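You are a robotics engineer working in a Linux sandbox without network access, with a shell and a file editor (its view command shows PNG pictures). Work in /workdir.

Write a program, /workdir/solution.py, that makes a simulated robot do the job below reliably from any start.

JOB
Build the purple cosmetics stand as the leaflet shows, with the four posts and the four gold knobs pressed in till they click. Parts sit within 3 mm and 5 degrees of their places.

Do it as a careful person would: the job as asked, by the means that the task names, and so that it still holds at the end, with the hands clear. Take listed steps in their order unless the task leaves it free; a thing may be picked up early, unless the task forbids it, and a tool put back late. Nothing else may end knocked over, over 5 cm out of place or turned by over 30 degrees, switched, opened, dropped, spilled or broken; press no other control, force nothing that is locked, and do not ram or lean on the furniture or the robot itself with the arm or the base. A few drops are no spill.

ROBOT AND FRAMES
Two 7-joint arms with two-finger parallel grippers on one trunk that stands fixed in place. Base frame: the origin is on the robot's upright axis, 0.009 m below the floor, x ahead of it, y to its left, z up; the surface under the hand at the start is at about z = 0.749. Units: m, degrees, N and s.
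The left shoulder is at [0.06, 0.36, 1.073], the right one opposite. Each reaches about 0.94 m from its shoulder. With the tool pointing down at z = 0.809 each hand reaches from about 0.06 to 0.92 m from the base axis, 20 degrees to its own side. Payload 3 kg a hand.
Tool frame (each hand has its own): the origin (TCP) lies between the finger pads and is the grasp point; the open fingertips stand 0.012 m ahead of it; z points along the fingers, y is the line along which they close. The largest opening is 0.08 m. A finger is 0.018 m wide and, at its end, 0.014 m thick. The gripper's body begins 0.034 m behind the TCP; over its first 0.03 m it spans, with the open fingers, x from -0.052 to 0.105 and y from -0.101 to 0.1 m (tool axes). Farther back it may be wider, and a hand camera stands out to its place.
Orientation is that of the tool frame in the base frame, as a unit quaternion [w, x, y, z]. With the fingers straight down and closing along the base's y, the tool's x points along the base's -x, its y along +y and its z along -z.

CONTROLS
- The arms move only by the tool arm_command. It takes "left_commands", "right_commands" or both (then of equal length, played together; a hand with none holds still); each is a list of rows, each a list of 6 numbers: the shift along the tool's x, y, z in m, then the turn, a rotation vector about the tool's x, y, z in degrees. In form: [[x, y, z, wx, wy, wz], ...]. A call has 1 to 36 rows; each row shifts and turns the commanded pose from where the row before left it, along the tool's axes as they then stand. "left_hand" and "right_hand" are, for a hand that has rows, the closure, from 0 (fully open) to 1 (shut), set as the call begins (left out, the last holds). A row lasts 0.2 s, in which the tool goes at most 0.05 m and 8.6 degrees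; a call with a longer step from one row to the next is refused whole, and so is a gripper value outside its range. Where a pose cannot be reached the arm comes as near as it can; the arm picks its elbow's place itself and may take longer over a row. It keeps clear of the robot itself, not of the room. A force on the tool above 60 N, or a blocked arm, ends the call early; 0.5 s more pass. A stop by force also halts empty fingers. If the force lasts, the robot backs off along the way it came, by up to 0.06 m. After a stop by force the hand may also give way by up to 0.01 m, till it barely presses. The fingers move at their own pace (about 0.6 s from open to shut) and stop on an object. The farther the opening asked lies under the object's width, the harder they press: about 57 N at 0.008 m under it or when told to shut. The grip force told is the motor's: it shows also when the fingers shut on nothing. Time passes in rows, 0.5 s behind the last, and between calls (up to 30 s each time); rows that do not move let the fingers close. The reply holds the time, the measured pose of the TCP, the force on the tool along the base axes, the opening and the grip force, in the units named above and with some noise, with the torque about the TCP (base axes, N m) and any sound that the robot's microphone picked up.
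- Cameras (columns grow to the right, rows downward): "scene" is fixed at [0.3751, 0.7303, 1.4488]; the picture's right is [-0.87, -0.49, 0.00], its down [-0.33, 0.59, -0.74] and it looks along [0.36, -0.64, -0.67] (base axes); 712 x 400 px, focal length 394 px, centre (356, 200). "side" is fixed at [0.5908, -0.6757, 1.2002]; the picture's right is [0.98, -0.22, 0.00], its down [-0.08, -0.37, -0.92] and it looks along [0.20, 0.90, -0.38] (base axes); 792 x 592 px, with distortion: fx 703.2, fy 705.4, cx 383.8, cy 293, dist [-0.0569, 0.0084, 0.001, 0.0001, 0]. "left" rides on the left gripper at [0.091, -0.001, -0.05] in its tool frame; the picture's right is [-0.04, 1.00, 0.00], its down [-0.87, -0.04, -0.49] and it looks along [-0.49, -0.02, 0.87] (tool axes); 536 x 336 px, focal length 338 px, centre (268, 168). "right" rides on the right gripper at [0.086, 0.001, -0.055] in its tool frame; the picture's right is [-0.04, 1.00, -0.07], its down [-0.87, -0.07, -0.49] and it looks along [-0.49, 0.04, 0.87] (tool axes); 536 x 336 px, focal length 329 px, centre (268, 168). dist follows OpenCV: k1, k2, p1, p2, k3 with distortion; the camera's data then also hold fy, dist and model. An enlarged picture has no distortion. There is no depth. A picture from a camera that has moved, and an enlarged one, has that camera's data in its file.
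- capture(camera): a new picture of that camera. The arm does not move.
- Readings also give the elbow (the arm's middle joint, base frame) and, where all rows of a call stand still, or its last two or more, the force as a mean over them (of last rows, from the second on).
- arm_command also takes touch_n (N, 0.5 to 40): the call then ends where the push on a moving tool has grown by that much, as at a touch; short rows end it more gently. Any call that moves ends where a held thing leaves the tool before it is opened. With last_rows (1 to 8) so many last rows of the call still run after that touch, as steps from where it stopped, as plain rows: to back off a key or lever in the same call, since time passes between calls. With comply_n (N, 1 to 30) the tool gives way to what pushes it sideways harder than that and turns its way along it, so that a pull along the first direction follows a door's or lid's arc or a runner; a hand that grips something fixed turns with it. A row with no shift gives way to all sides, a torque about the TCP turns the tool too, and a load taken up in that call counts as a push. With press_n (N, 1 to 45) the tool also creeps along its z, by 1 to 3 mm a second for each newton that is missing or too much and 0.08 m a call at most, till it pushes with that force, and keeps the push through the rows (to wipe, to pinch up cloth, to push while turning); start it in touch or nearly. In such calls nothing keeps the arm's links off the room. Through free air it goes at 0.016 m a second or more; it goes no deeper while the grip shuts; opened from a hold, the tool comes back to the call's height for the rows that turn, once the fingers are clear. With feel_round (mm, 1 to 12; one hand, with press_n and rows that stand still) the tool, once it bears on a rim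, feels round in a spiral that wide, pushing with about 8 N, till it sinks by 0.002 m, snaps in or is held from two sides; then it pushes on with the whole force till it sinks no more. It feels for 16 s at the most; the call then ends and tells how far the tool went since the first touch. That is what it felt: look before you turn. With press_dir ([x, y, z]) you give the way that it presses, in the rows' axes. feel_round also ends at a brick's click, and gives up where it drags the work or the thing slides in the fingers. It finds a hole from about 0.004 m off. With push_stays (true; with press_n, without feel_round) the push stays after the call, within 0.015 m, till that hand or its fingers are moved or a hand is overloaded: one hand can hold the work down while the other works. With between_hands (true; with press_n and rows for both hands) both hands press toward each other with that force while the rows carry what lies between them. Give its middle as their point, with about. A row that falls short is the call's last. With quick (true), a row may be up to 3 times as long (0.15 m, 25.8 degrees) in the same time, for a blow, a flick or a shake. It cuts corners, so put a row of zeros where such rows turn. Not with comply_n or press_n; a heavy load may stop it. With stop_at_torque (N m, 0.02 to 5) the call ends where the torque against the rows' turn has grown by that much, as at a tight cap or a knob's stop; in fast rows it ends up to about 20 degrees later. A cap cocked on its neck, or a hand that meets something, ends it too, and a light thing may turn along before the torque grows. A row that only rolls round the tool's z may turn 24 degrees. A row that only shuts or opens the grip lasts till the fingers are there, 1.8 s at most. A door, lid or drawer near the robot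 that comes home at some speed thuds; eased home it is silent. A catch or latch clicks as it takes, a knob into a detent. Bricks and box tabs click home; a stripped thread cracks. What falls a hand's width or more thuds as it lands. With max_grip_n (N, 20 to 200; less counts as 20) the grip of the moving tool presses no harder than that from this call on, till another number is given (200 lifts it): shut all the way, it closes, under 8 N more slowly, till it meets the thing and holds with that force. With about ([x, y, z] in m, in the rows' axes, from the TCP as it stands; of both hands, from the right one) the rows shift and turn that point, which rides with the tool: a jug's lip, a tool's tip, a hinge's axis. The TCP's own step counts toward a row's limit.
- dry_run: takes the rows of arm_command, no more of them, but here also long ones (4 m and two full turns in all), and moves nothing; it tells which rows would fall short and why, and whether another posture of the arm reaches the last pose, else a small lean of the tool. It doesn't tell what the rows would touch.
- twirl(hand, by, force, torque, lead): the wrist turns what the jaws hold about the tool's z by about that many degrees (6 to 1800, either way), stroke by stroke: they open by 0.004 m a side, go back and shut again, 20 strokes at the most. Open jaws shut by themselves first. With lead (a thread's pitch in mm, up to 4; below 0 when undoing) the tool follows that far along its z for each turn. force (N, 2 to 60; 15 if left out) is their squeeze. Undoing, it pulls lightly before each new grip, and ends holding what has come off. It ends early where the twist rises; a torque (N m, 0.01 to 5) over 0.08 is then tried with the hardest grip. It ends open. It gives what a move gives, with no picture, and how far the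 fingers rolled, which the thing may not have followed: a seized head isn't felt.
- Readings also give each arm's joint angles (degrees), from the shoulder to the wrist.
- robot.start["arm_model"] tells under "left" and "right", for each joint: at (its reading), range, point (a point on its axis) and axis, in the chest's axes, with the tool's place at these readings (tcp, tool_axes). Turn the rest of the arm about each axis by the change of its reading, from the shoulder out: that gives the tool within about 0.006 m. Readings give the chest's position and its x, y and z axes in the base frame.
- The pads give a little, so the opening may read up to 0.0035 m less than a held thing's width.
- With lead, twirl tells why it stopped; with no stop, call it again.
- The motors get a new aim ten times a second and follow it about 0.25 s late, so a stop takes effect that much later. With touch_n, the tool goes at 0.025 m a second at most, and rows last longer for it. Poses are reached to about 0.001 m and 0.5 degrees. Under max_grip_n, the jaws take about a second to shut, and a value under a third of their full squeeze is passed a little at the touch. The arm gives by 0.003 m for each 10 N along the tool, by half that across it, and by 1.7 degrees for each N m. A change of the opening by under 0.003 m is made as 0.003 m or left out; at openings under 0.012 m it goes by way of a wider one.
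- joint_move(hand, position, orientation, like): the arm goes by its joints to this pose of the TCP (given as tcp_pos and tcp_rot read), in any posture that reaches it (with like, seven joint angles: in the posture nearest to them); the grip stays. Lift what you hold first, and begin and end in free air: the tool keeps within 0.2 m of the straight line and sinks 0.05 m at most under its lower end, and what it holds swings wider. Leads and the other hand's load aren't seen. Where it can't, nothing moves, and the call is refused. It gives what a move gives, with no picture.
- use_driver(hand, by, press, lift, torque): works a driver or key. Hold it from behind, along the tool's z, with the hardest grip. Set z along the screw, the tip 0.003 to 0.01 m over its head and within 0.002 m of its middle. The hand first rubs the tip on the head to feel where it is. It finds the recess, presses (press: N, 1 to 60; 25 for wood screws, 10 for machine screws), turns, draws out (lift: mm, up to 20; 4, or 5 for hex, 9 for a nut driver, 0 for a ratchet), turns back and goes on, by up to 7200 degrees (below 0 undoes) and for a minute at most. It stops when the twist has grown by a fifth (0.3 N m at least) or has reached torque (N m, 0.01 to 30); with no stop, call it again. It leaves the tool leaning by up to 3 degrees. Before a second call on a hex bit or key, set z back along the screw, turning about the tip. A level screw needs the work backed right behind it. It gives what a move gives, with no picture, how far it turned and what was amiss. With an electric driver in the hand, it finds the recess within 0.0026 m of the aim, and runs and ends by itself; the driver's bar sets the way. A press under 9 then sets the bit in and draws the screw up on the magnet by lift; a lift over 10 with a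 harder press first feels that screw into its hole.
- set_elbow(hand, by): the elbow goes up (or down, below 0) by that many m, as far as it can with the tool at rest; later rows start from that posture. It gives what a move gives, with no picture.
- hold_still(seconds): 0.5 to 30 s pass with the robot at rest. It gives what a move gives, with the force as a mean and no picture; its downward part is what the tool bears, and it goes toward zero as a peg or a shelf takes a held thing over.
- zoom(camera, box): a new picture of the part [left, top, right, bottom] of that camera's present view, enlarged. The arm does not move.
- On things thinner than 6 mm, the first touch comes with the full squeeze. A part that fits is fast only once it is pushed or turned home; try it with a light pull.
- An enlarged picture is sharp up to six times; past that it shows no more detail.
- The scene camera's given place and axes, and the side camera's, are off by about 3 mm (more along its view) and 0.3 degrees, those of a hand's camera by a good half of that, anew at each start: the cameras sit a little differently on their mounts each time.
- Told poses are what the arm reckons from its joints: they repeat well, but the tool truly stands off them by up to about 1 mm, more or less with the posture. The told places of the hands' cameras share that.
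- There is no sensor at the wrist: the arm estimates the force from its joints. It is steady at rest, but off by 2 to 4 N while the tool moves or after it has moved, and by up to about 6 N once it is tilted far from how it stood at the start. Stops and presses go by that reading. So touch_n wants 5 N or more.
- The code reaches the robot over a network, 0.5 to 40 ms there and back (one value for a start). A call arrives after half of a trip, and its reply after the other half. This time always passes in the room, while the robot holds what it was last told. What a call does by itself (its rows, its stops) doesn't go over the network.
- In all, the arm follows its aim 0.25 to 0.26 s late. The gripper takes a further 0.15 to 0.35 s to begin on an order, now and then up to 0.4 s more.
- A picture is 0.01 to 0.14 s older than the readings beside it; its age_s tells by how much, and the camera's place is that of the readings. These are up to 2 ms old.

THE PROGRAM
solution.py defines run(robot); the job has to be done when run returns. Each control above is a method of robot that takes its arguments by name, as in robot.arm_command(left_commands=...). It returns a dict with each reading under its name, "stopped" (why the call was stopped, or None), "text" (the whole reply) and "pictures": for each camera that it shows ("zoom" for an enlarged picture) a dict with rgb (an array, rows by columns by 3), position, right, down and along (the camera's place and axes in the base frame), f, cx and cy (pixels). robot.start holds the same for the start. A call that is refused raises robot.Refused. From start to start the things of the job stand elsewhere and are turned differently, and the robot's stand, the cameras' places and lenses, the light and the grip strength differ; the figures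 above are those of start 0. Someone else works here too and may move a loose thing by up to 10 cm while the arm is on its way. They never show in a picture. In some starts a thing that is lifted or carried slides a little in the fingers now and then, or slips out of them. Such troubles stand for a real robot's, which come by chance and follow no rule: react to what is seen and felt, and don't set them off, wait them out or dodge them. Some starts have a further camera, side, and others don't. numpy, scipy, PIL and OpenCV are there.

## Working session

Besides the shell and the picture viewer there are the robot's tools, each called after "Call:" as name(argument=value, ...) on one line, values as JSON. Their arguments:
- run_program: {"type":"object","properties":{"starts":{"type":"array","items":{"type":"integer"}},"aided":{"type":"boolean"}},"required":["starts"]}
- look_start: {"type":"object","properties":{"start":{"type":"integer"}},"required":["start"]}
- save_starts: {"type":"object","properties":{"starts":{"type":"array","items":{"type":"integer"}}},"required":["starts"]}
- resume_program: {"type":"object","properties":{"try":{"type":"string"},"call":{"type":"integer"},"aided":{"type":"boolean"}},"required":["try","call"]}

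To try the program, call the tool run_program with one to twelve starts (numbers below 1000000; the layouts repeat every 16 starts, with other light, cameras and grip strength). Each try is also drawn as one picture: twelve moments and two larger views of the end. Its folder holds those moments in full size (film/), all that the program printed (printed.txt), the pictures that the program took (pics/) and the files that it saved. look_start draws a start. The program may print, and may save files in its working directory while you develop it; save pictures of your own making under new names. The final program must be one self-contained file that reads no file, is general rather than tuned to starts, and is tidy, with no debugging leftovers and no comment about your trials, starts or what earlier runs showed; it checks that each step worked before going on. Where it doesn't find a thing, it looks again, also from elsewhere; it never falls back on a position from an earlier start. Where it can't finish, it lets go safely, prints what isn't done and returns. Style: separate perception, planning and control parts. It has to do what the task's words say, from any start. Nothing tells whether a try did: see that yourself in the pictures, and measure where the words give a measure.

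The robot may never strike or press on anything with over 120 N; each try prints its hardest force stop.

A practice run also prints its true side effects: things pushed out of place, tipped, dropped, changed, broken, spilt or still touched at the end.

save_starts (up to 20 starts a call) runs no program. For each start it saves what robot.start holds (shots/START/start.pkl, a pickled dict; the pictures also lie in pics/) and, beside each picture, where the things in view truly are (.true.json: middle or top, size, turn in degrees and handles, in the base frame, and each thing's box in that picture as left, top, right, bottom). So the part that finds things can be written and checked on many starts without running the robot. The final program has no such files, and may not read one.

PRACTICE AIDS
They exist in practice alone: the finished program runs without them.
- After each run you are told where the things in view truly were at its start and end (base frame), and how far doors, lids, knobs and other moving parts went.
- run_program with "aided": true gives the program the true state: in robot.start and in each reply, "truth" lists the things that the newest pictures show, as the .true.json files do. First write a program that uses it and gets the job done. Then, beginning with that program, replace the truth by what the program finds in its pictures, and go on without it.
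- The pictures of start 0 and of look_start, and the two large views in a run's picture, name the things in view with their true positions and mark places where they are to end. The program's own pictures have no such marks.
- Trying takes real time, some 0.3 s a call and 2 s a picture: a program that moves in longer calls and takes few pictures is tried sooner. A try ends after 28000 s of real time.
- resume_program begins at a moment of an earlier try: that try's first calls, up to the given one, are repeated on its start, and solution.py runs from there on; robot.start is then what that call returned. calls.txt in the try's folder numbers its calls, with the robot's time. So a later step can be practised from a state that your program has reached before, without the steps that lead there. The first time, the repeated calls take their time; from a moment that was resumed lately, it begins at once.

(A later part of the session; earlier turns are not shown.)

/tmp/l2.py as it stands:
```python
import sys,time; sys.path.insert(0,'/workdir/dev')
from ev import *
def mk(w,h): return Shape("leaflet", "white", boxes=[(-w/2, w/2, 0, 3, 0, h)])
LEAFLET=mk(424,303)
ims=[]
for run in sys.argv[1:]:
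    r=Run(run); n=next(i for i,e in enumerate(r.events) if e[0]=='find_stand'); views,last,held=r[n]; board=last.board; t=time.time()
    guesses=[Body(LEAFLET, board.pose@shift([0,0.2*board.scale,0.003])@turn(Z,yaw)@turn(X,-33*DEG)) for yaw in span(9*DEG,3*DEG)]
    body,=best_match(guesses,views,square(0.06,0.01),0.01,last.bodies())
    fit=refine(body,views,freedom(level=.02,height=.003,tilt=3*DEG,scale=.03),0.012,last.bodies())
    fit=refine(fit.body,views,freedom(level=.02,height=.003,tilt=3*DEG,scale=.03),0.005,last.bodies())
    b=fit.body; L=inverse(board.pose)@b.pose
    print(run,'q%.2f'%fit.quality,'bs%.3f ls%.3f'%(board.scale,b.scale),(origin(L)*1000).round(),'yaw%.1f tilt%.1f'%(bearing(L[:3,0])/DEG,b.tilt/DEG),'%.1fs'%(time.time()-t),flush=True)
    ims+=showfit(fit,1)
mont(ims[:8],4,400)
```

View /tmp/m.png

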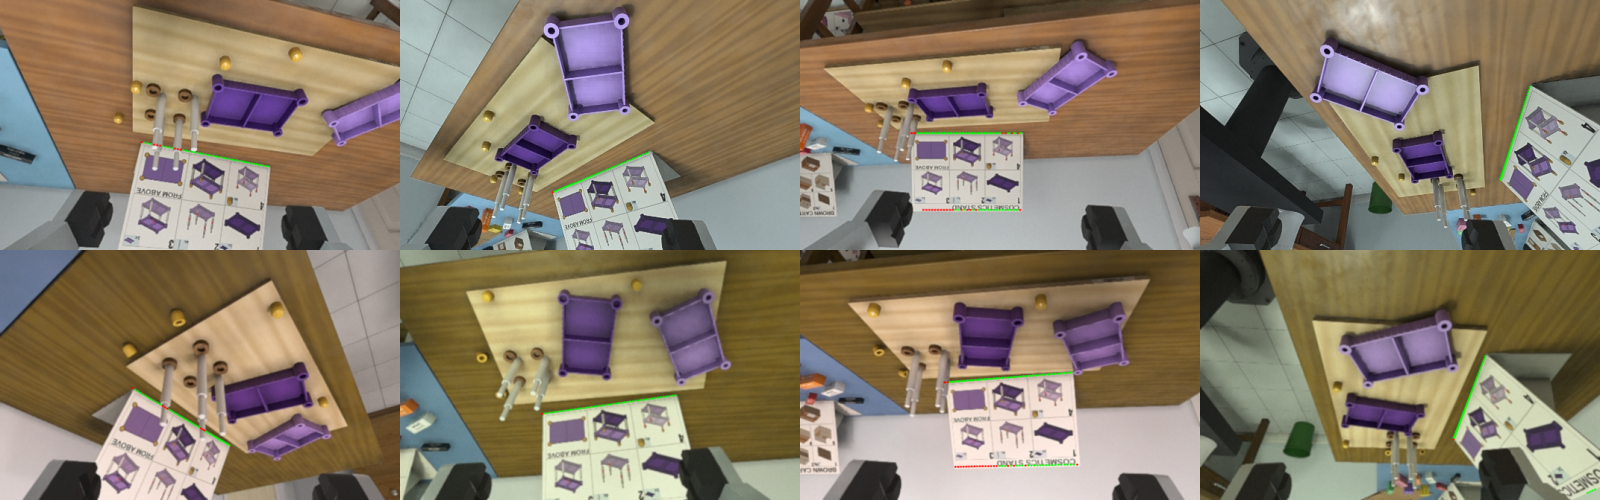

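```bash
cd /workdir/dev; sed -i 's/boxes=\[(-w\/2, w\/2, 0, 3, 0, h)\]/boxes=[(-w\/2, w\/2, 0, h, -3, 0)]/; s/turn(X,-33\*DEG)/turn(X,57*DEG)/; s/mk(424,303)/mk(424,float(os.environ.get("H",303)))/; s/square(0.06,0.01)/square(0.08,0.01)/; s/span(9\*DEG/span(12*DEG/' /tmp/l2.py; for H in 300 310 ; do H=$H python /tmp/l2.py 3200 3201 3202 3203 3204 3205 3206 3207 3208 3209 3210 3211 1612 1613 1614 1615; done
```

```text
3200 q0.87 bs0.958 ls0.991 [ 31. 236.   5.] yaw-6.5 tilt60.2 0.4s
3201 q0.83 bs1.026 ls0.992 [ -1. 210.   6.] yaw4.4 tilt59.5 0.4s
3202 q0.87 bs0.939 ls0.992 [ 34. 198.   5.] yaw5.3 tilt60.4 0.4s
3203 q0.91 bs1.028 ls0.992 [-23. 208.   4.] yaw-0.5 tilt60.0 0.3s
3204 q0.89 bs0.945 ls0.992 [ 51. 213.   4.] yaw1.8 tilt59.9 0.4s
3205 q0.79 bs1.033 ls0.995 [ 28. 214.   4.] yaw-6.7 tilt60.1 0.4s
3206 q0.80 bs1.023 ls0.989 [ 80. 212.   4.] yaw9.7 tilt60.1 0.4s
3207 q0.57 bs0.998 ls1.000 [ 82. 218.   2.] yaw3.5 tilt57.8 0.3s
3208 q0.89 bs1.000 ls0.988 [ 42. 198.   4.] yaw2.7 tilt60.1 0.4s
3209 q0.85 bs1.038 ls0.990 [ 37. 239.   5.] yaw-7.1 tilt60.2 0.4s
3210 q0.84 bs0.962 ls0.990 [ -5. 198.   4.] yaw-2.6 tilt60.4 0.4s
3211 q0.78 bs0.966 ls0.986 [-46. 193.   5.] yaw-6.0 tilt60.2 0.4s
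1612 q0.68 bs1.023 ls0.983 [ -0. 171.  12.] yaw-0.1 tilt59.0 0.4s
1613 q0.75 bs1.026 ls0.991 [ 17. 195.   4.] yaw-3.5 tilt60.2 0.4s
1614 q0.79 bs0.997 ls0.990 [  0. 169.   9.] yaw-0.1 tilt60.0 0.4s
1615 q0.87 bs0.982 ls0.993 [ 79. 207.   4.] yaw0.5 tilt60.6 0.3s
3200 q0.85 bs0.958 ls0.991 [ 31. 236.   5.] yaw-6.6 tilt60.2 0.4s
3201 q0.81 bs1.026 ls0.992 [ -1. 210.   6.] yaw4.4 tilt59.6 0.4s
3202 q0.87 bs0.939 ls0.992 [ 34. 198.   5.] yaw5.3 tilt60.2 0.4s
3203 q0.91 bs1.028 ls0.992 [-23. 208.   4.] yaw-0.5 tilt60.0 0.3s
3204 q0.86 bs0.945 ls0.992 [ 51. 213.   4.] yaw1.8 tilt59.9 0.4s
3205 q0.80 bs1.033 ls0.994 [ 28. 214.   4.] yaw-6.7 tilt60.1 0.4s
3206 q0.80 bs1.023 ls0.988 [ 80. 212.   4.] yaw9.7 tilt60.1 0.4s
3207 q0.59 bs0.998 ls0.999 [ 82. 218.   2.] yaw3.4 tilt56.7 0.4s
3208 q0.88 bs1.000 ls0.989 [ 42. 198.   4.] yaw2.7 tilt60.1 0.4s
3209 q0.83 bs1.038 ls0.991 [ 37. 239.   5.] yaw-7.0 tilt60.1 0.4s
3210 q0.82 bs0.962 ls0.990 [ -5. 197.   5.] yaw-2.6 tilt59.9 0.4s
3211 q0.81 bs0.966 ls0.973 [-48. 194.   5.] yaw-6.4 tilt59.5 0.4s
1612 q0.59 bs1.023 ls0.996 [  1. 172.  13.] yaw0.1 tilt53.7 0.4s
1613 q0.81 bs1.026 ls0.978 [ 14. 196.   2.] yaw-3.2 tilt59.9 0.4s
1614 q0.64 bs0.997 ls0.989 [ -0. 168.   0.] yaw0.0 tilt60.6 0.4s
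1615 q0.85 bs0.982 ls0.993 [ 79. 207.   4.] yaw0.5 tilt60.4 0.3s
```

View /tmp/m.png

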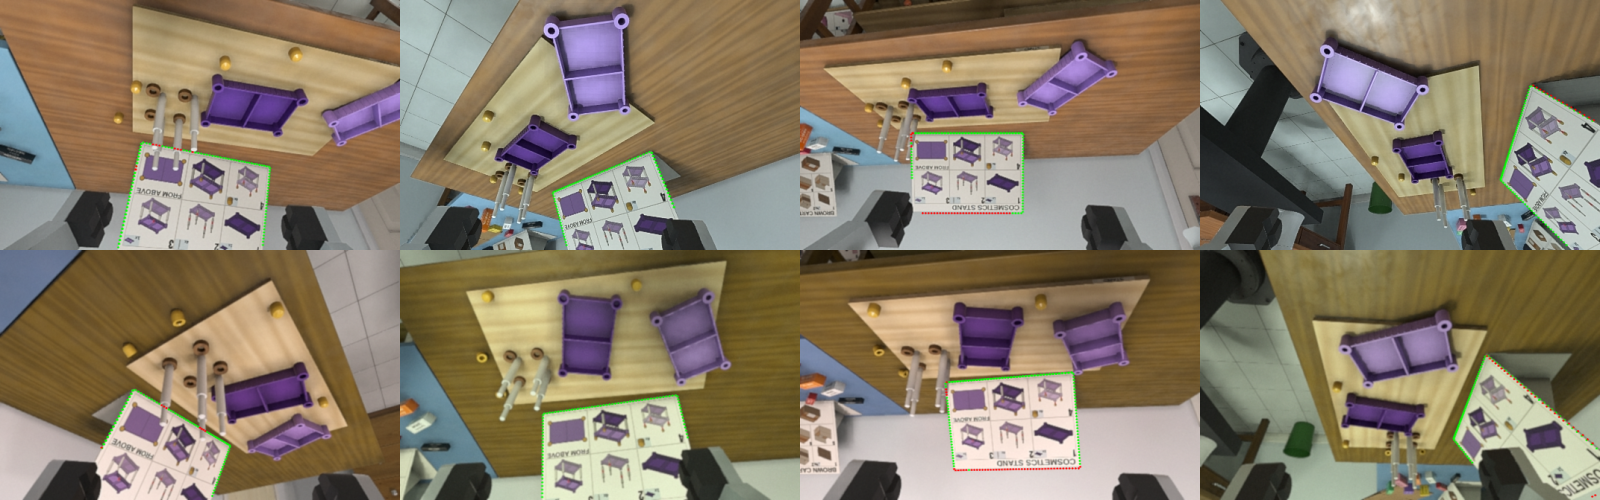

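```bash
cd /workdir/dev; cat ed.py; grep -n "Scene\|near_board\|standing_posts\|likely_knobs\|fallen_posts" rec.py res.py ev.py plansim.py ../src/*.py; cat res.py
```

```text
import re
def sub(f,old,new):
    p='/workdir/src/'+f if not f.startswith('/') else f; s=open(p).read()
    assert s.count(old)==1,(f,s.count(old),old[:60])
    open(p,'w').write(s.replace(old,new))
def redef(f,name,new):
    """replace (or delete, new='') a def/class by name, at any indent; decorators are kept"""
    p='/workdir/src/'+f; L=open(p).read().split('\n')
    idx=[i for i,l in enumerate(L) if re.match(r'\s*(def|class) %s\b'%name,l)]; assert len(idx)==1,(f,name,idx)
    i=idx[0]; ind=len(L[i])-len(L[i].lstrip()); j=i+1
    while j<len(L) and (not L[j].strip() or len(L[j])-len(L[j].lstrip())>ind): j+=1
    k=j
    while not L[k-1].strip(): k-=1
    if new.strip(): L[i:k]=new.strip('\n').split('\n')
    elif j<len(L): L[i:j]=[]
    else:
        L[i:]=[]
        while not L[-1].strip(): L.pop()
        L.append('')
    open(p,'w').write('\n'.join(L))
rec.py:16:    if isinstance(x, Scene): return 'Scene(%s seated%s home%s\n' % (_desc(x.bottom), sorted(x.seated), sorted(x.home)) + ''.join(' ' * 24 + _desc(b) + '\n' for b in x.loose) + ' ' * 24 + ')'
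rec.py:28:    if isinstance(x, Scene): return ('Scene', _pack(x.board), _pack(x.bottom), _pack(x.loose), set(x.seated), set(x.home))
rec.py:38:        args = ' '.join(filter(None, [_desc(x) for x in a if not isinstance(x, Scene)]))
rec.py:47:for _n in 'find_stand standing_posts fallen_posts likely_knobs track fit_in_hand fit_closely fit_on_seat plan_transfer plan_relay plan_drag building_sites find_board'.split():
rec.py:97:    b.scene = Scene(*[un(y) for y in d['scene'][1:]]); b.in_doubt = False; b.site_ready = True
ev.py:23:            if k=='Scene': return Scene(*[s.un(y,memo) for y in x[1:]])
plansim.py:18:    return Scene(board,B[0],B[1:])
../src/a_geometry.py:320:class Scene:
../src/c_find.py:145:def near_board(board, points):
../src/c_find.py:151:def standing_posts(views, board, others):
../src/c_find.py:157:    for cell in peaks(score * near_board(board, feet), 16, 0.012, 0.2):
../src/c_find.py:163:def fallen_posts(views, board, others):
../src/c_find.py:166:    near = PLAN[near_board(board, PLAN)]
../src/c_find.py:192:def likely_knobs(views, board, others):
../src/c_find.py:196:    floors = [(top_of(board), near_board(board, PLAN)),
../src/c_find.py:336:    scene = Scene(board, named.get(BOTTOM), [named[TOP]] if TOP in named else [], set(last.home), set(last.home))
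../src/g_task.py:145:        self.scene = Scene(board, bottom, [top])
../src/g_task.py:157:        self.scene = Scene(board, levelled(fit.body, board), [top])
../src/g_task.py:178:        for shape, find in ((POST, standing_posts), (POST, fallen_posts), (KNOB, likely_knobs)):
../src/g_task.py:183:                    part = guess if find is standing_posts else same_part(guess, self.confirmed) or self.inspect(guess)
# res.py run event_no_of_a_plan_transfer ["python code"]: makes solution.py resumable at that event's call
import sys,pickle
d=pickle.load(open(f'/workdir/runs/{sys.argv[1]}/events.pkl','rb')); name,a,k=d['events'][int(sys.argv[2])]
assert name.startswith('plan_'); casts={}
for n,x,_ in d['events']:
    if n=='find_stand':
        for v in x[0]: casts[v[1]]=v[7]
blob=pickle.dumps(dict(start=d['start'],arms=a[0],scene=a[1],casts=casts,code=sys.argv[3] if len(sys.argv)>3 else ''))
open('/workdir/solution.py','a').write('RESUME = %r\n'%blob)
```

```bash
cd /workdir/dev; cat rec.py; (timeout 550 python dropsim.py 0 20 t > /tmp/dt0.txt &  timeout 550 python dropsim.py 20 40 t > /tmp/dt1.txt; wait); cat /tmp/dt0.txt /tmp/dt1.txt | cut -c1-190
```

```text
# ---------------------------------------------------------------- development recorder
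import pickle as _pk, time as _tm, traceback as _tb
np.set_printoptions(precision=4, suppress=True, linewidth=200)
_LOG = open('log.txt', 'w'); _EV = []; _DEPTH = [0]; _B = []; _N = [0]; _PIC = {}
DROPS = globals().get('DROPS', {})
def _say(*a):
    print('%4d %6.1f' % (_N[0], _B[0].link.readings['t'] if _B else 0), '  ' * _DEPTH[0], *a, file=_LOG, flush=True)
def _desc(x):
    if isinstance(x, Fit): return 'Fit(q%.2f n%s %s)' % (x.quality, [len(e.local) for e in x.edges], _desc(x.body))
    if isinstance(x, Body): return '%s@%s t%.1f a%.1f' % (x.shape.name, (x.centre * 1000).round(1).tolist(), x.tilt / DEG, bearing(x.axis if x.shape.round else x.pose[:3, 0]) / DEG)
    if isinstance(x, Arm): return x.side
    if isinstance(x, Drag): return 'Drag(%s op%.0f %s by %s)' % (x.arm.side, x.opening * 1000, _desc(x.start), (x.move * 1000).round().tolist())
    if isinstance(x, Transfer): return 'Transfer(c%.2f %s %s hold%s pitch%.0f op%.0f grasp %s goal %s seat %s)' % (x.cost, x.arm.side, _desc(x.part), (origin(x.hold.pose) * 1000).round(1).tolist(), lean_of(x.hold.pose) / DEG, x.hold.opening * 1000, _desc(x.grasp), (origin(x.goal.pose) * 1000).round().tolist(), x.goal.seat)
    if isinstance(x, Scene): return 'Scene(%s seated%s home%s\n' % (_desc(x.bottom), sorted(x.seated), sorted(x.home)) + ''.join(' ' * 24 + _desc(b) + '\n' for b in x.loose) + ' ' * 24 + ')'
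    if isinstance(x, np.ndarray) and x.shape == (4, 4): return 'P%s l%.1f y%.1f' % ((origin(x) * 1000).round(1).tolist(), lean_of(x) / DEG, bearing(-x[:3, 0]) / DEG)
    if isinstance(x, list) and x and isinstance(x[0], Body) and x[0].shape is not RINGS and len(x) < 9 and x[0].shape.round: return ' '.join(str((b.centre * 1000).round().astype(int).tolist()) for b in x)
    if isinstance(x, (float, np.floating)): return '%.4f' % x
    if isinstance(x, (int, bool, str, np.bool_)) or x is None: return str(x)
    return ''
def _pack(x):
    if isinstance(x, View):
        if id(x.rgb) not in _PIC: _PIC[id(x.rgb)] = (len(_PIC), x.rgb); cv2.imwrite('v%03d.png' % (len(_PIC) - 1), x.rgb[..., ::-1])
        return ('View', x.source, _PIC[id(x.rgb)][0], x.pose, x.f, x.middle, _pack(x.screens), x.cast)
    if isinstance(x, Shape): return ('Shape', x.name, round(x.boxes[1, 1, 0] * 2000) if x.name in ('hand', 'fingers') else 0)
    if isinstance(x, Body): return ('Body', _pack(x.shape), x.pose, x.scale)
    if isinstance(x, Scene): return ('Scene', _pack(x.board), _pack(x.bottom), _pack(x.loose), set(x.seated), set(x.home))
    if isinstance(x, Goal): return ('Goal', x.pose, x.cost, x.seat)
    if isinstance(x, Arm): return ('Arm', x.side, x.pose, x.opening, _pack(x.load), x.mount)
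    if isinstance(x, (list, tuple)): return [_pack(y) for y in x]
    return x
def _wrap(owner, name, keep=False, enter=False):
    f = owner[name] if isinstance(owner, dict) else getattr(owner, name)
    def g(*a, **k):
        tag = name
        if keep: _EV.append((name, _pack(a), {n: _pack(v) for n, v in k.items()})); tag = '#%d %s' % (len(_EV) - 1, name)
        args = ' '.join(filter(None, [_desc(x) for x in a if not isinstance(x, Scene)]))
        if enter: _say(tag, args)
        _DEPTH[0] += 1; t0 = _tm.process_time()
        try: r = f(*a, **k)
        finally: _DEPTH[0] -= 1
        if not enter: _say(tag, args, '->', _desc(r), '(%.1fs)' % (_tm.process_time() - t0))
        elif _desc(r) not in ('', 'None'): _say('  ->', _desc(r))
        return r
    owner.__setitem__(name, g) if isinstance(owner, dict) else setattr(owner, name, g)
for _n in 'find_stand standing_posts fallen_posts likely_knobs track fit_in_hand fit_closely fit_on_seat plan_transfer plan_relay plan_drag building_sites find_board'.split():
    if _n in globals(): _wrap(globals(), _n, keep=True)
for _n in 'survey inspect fetch deliver set_down line_up insert check_seat press_home prepare_site drag put_aside let_go stand_clear'.split():
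    if hasattr(Builder, _n): _wrap(Builder, _n, enter=True)
_wrap(Builder, 'travel'); _wrap(Arm, 'lower'); _wrap(Arm, 'press', enter=True); _wrap(Arm, 'feel_for_hole')
_refine = refine
def refine(*a, **k):
    import sys
    if sys._getframe(1).f_code.co_name not in ('check_seat', 'get_bearings', 'calibrate'): return _refine(*a, **k)
    _EV.append(('refine', _pack(a), {n: _pack(v) for n, v in k.items()})); r = _refine(*a, **k)
    _say('#%d refine' % (len(_EV) - 1), _desc(r), 'off', ((r.body.centre - a[0].centre) * 1000).round(1), 'scale %.4f' % r.body.scale); return r
_call = Link.call
def _logged(self, name, **k):
    _N[0] += 1
    r = _call(self, name, **k)
    side = k.get('hand') or ('left' if 'left_commands' in k else 'right')
    extra = {a: (b[:70] if isinstance(b, str) else b) for a, b in r.items() if b is not None and (a in ('stopped', 'heard') or 'reach' in a or 'went' in a or 'clear' in a)}
    caller = [f.name for f in _tb.extract_stack()]
    if extra or 'press' in caller or 'max_grip_n' in k or name in ('set_elbow', 'joint_move'):
        R = self.readings
        _say('.', name, side, R[side + '_tcp_pos'], 'F', r.get(side + '_mean force', R[side + '_wrist_force']), 'w', R[side + '_gripper_width'], R[side + '_grasp_force'], R[side + '_joint angles'] if name != 'arm_command' else '', extra or '')
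    return r
Link.call = _logged
_travel = Builder.travel; _COUNT = Counter()
def _dropping(self, arm, goal, *a, **k):
    if arm.load and id(self.transfer) not in _COUNT:
        _COUNT[id(self.transfer)] = self.transfer; name = arm.load.shape.name; _COUNT[name] += 1
        share = DROPS.get((name, _COUNT[name]))
        if share is not None:
            w = arm.kinematics.way(np.array([arm.pose, goal]))
            _travel(self, arm, tool_pose(w[0] + share * (w[1] - w[0]))); _say('TEST DROP')
            arm.command([STILL] * 3, **{arm.side + '_hand': 0.5}); arm.grip()
    return _travel(self, arm, goal, *a, **k)
Builder.travel = _dropping
_print = print
def print(*a, **k):
    _print(*a, **k)
    if 'file' not in k: _say('PRINT', *a)
def _resumed(robot):
    d = _pk.loads(RESUME); now = dict(robot.start); robot.start = {**d['start'], **now}
    b = Builder(robot)
    def un(x):
        if isinstance(x, tuple) and x[0] == 'Body': return Body(next(v for v in globals().values() if isinstance(v, Shape) and v.name == x[1][1]), x[2], x[3])
        return [un(y) for y in x] if isinstance(x, list) else x
    for arm, packed in zip(b.arms, d['arms']):
        R = b.link.readings; b.link.readings = d['start']
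        chest = shift(R['chest position']); chest[:3, :3] = np.transpose(R['chest axes'])
        arm.kinematics = Kinematics(R['arm_model'][arm.side], chest, arm.pose); b.link.readings = R
        arm.mount_error = inverse(arm.told_mount) @ packed[5]; arm.cast = d['casts'][arm.side]
    robot.start = d['start']
    b.scene = Scene(*[un(y) for y in d['scene'][1:]]); b.in_doubt = False; b.site_ready = True
    b.link.clicks = len(b.scene.home - {TOP_SEAT}); b.clicked = set(b.scene.home); b.confirmed = [p for p in b.scene.loose if p.shape is KNOB]
    exec(d['code'], globals(), {'b': b})
    return b
def run(robot):
    try:
        _B.append(_resumed(robot) if 'RESUME' in globals() else Builder(robot)); _B[0].build()
    finally:
        _pk.dump(dict(events=_EV, start={k: v for k, v in robot.start.items() if k != 'pictures'}), open('events.pkl', 'wb'))
        _say('cpu', _tm.process_time())
0 t ok 48s t90 gap102 board[7, -45] r0.64 in[-26.  -3.] Rk*:6.2/l8 Rk:1.7/l30
1 t FAIL 2s t90 gap94 board[-22, 76] r0.76 in[-68. -42.] <no hand can take a knob as it lies>
2 t ok 70s t90 gap96 board[66, -42] r0.68 in[-52. -39.] nudgeK/l0/40mm Rk*:6.8/l0 Rk:1.6/l30
3 t ok 54s t90 gap95 board[-22, -58] r0.70 in[14. 12.] nudgeK/l0/40mm Rk*:7.1/l0 Rk:1.7/l30
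4 t FAIL 1s t90 gap103 board[11, -106] r0.68 in[19. 31.] <no hand can take a knob as it lies>
5 t ok 57s t90 gap102 board[-27, -102] r0.64 in[19. 17.] nudgeK/l0/20mm Rk*:8.1/l17 Rk:1.7/l30
6 t ok 45s t90 gap99 board[65, -23] r0.67 in[-39.  40.] Rk*:8.7/l0 Rk:1.7/l30
7 t ok 61s t150 gap100 board[-18, -35] r0.71 in[-48.  41.] nudgeK/l15/40mm Lk*:7.8/l45 Lk:1.7/l30
8 t ok 4s t0 gap93 board[-58, -45] r0.64 in[ 55. -42.] nudgeK/l0/20mm Lk:0.7/l0
9 t FAIL 2s t90 gap103 board[-3, -45] r0.69 in[-38.  42.] <no hand can take a knob as it lies>
10 t FAIL 2s t90 gap98 board[-48, 59] r0.81 in[71. 41.] <no hand can take a knob as it lies>
11 t FAIL 2s t90 gap90 board[70, -113] r0.63 in[-75. -35.] <no hand can take a knob as it lies>
12 t ok 57s t151 gap97 board[-21, -94] r0.61 in[18.  6.] Lk*:7.8/l31 Lk:1.8/l30
13 t FAIL 2s t0 gap102 board[11, -46] r0.72 in[ 29. -43.] <no hand can take a knob as it lies>
14 t FAIL 47s t180 gap101 board[68, -30] r0.69 in[ 52. -42.] <no hand can take a knob as it lies>
15 t ok 54s t90 gap101 board[-1, -20] r0.72 in[-14.  19.] Lk*:8.3/l0 Rk:1.8/l30
16 t FAIL 2s t90 gap97 board[-34, 80] r0.79 in[74. 19.] <no hand can take a knob as it lies>
17 t FAIL 2s t151 gap103 board[-1, -95] r0.62 in[ 16. -40.] <no hand can take a knob as it lies>
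20 t ok 6s t90 gap97 board[-88, -82] r0.67 in[77. -6.] nudgeK/l8/40mm Lk:3.2/l30
21 t ok 2s t0 gap98 board[111, -46] r0.69 in[-55. -42.] Lk:3.3/l15
22 t FAIL 2s t180 gap92 board[94, 64] r0.70 in[ 77. -40.] <no hand can take a knob as it lies>
23 t ok 106s t180 gap102 board[-26, -112] r0.64 in[49. 32.] nudgeK/l8/40mm Rk*:9.2/l30 Lk:2.8/l45
24 t FAIL 2s t0 gap97 board[25, 47] r0.77 in[ 21. -43.] <no hand can take a knob as it lies>
25 t ok 47s t90 gap96 board[-24, 46] r0.72 in[23. 14.] Rk*:7.5/l0 Lk:1.8/l30
26 t FAIL 2s t90 gap95 board[70, -77] r0.58 in[-78.  28.] <no hand can take a knob as it lies>
27 t ok 7s t90 gap100 board[-50, -37] r0.68 in[ 44. -38.] nudgeK/l8/40mm Lk:2.5/l30
28 t ok 54s t90 gap104 board[87, -60] r0.73 in[-51. -24.] Rk*:7.6/l8 Rk:1.6/l30
29 t ok 49s t150 gap94 board[59, -78] r0.66 in[-54.  38.] Lk*:10.6/l16 Lk:1.6/l30
30 t FAIL 2s t0 gap96 board[73, -49] r0.63 in[-22. -43.] <no hand can take a knob as it lies>
31 t ok 62s t90 gap108 board[24, -102] r0.60 in[-47.  13.] Rk*:6.7/l0 Rk:1.6/l30
32 t ok 58s t90 gap95 board[50, 9] r0.74 in[15. -7.] nudgeK/l0/20mm Rk*:6.6/l0 Lk:1.7/l30
33 t FAIL 3s t180 gap98 board[13, -26] r0.76 in[28. 43.] <no hand can take a knob as it lies>
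34 t FAIL 2s t90 gap91 board[-17, 68] r0.77 in[61. 42.] <no hand can take a knob as it lies>
35 t ok 64s t90 gap98 board[-61, -92] r0.73 in[71.  2.] nudgeK/l15/20mm Lk*:7.3/l8 Lk:2.3/l30
36 t ok 66s t90 gap102 board[-4, -85] r0.69 in[-43.   1.] Rk*:6.0/l15 Rk:1.7/l30
```

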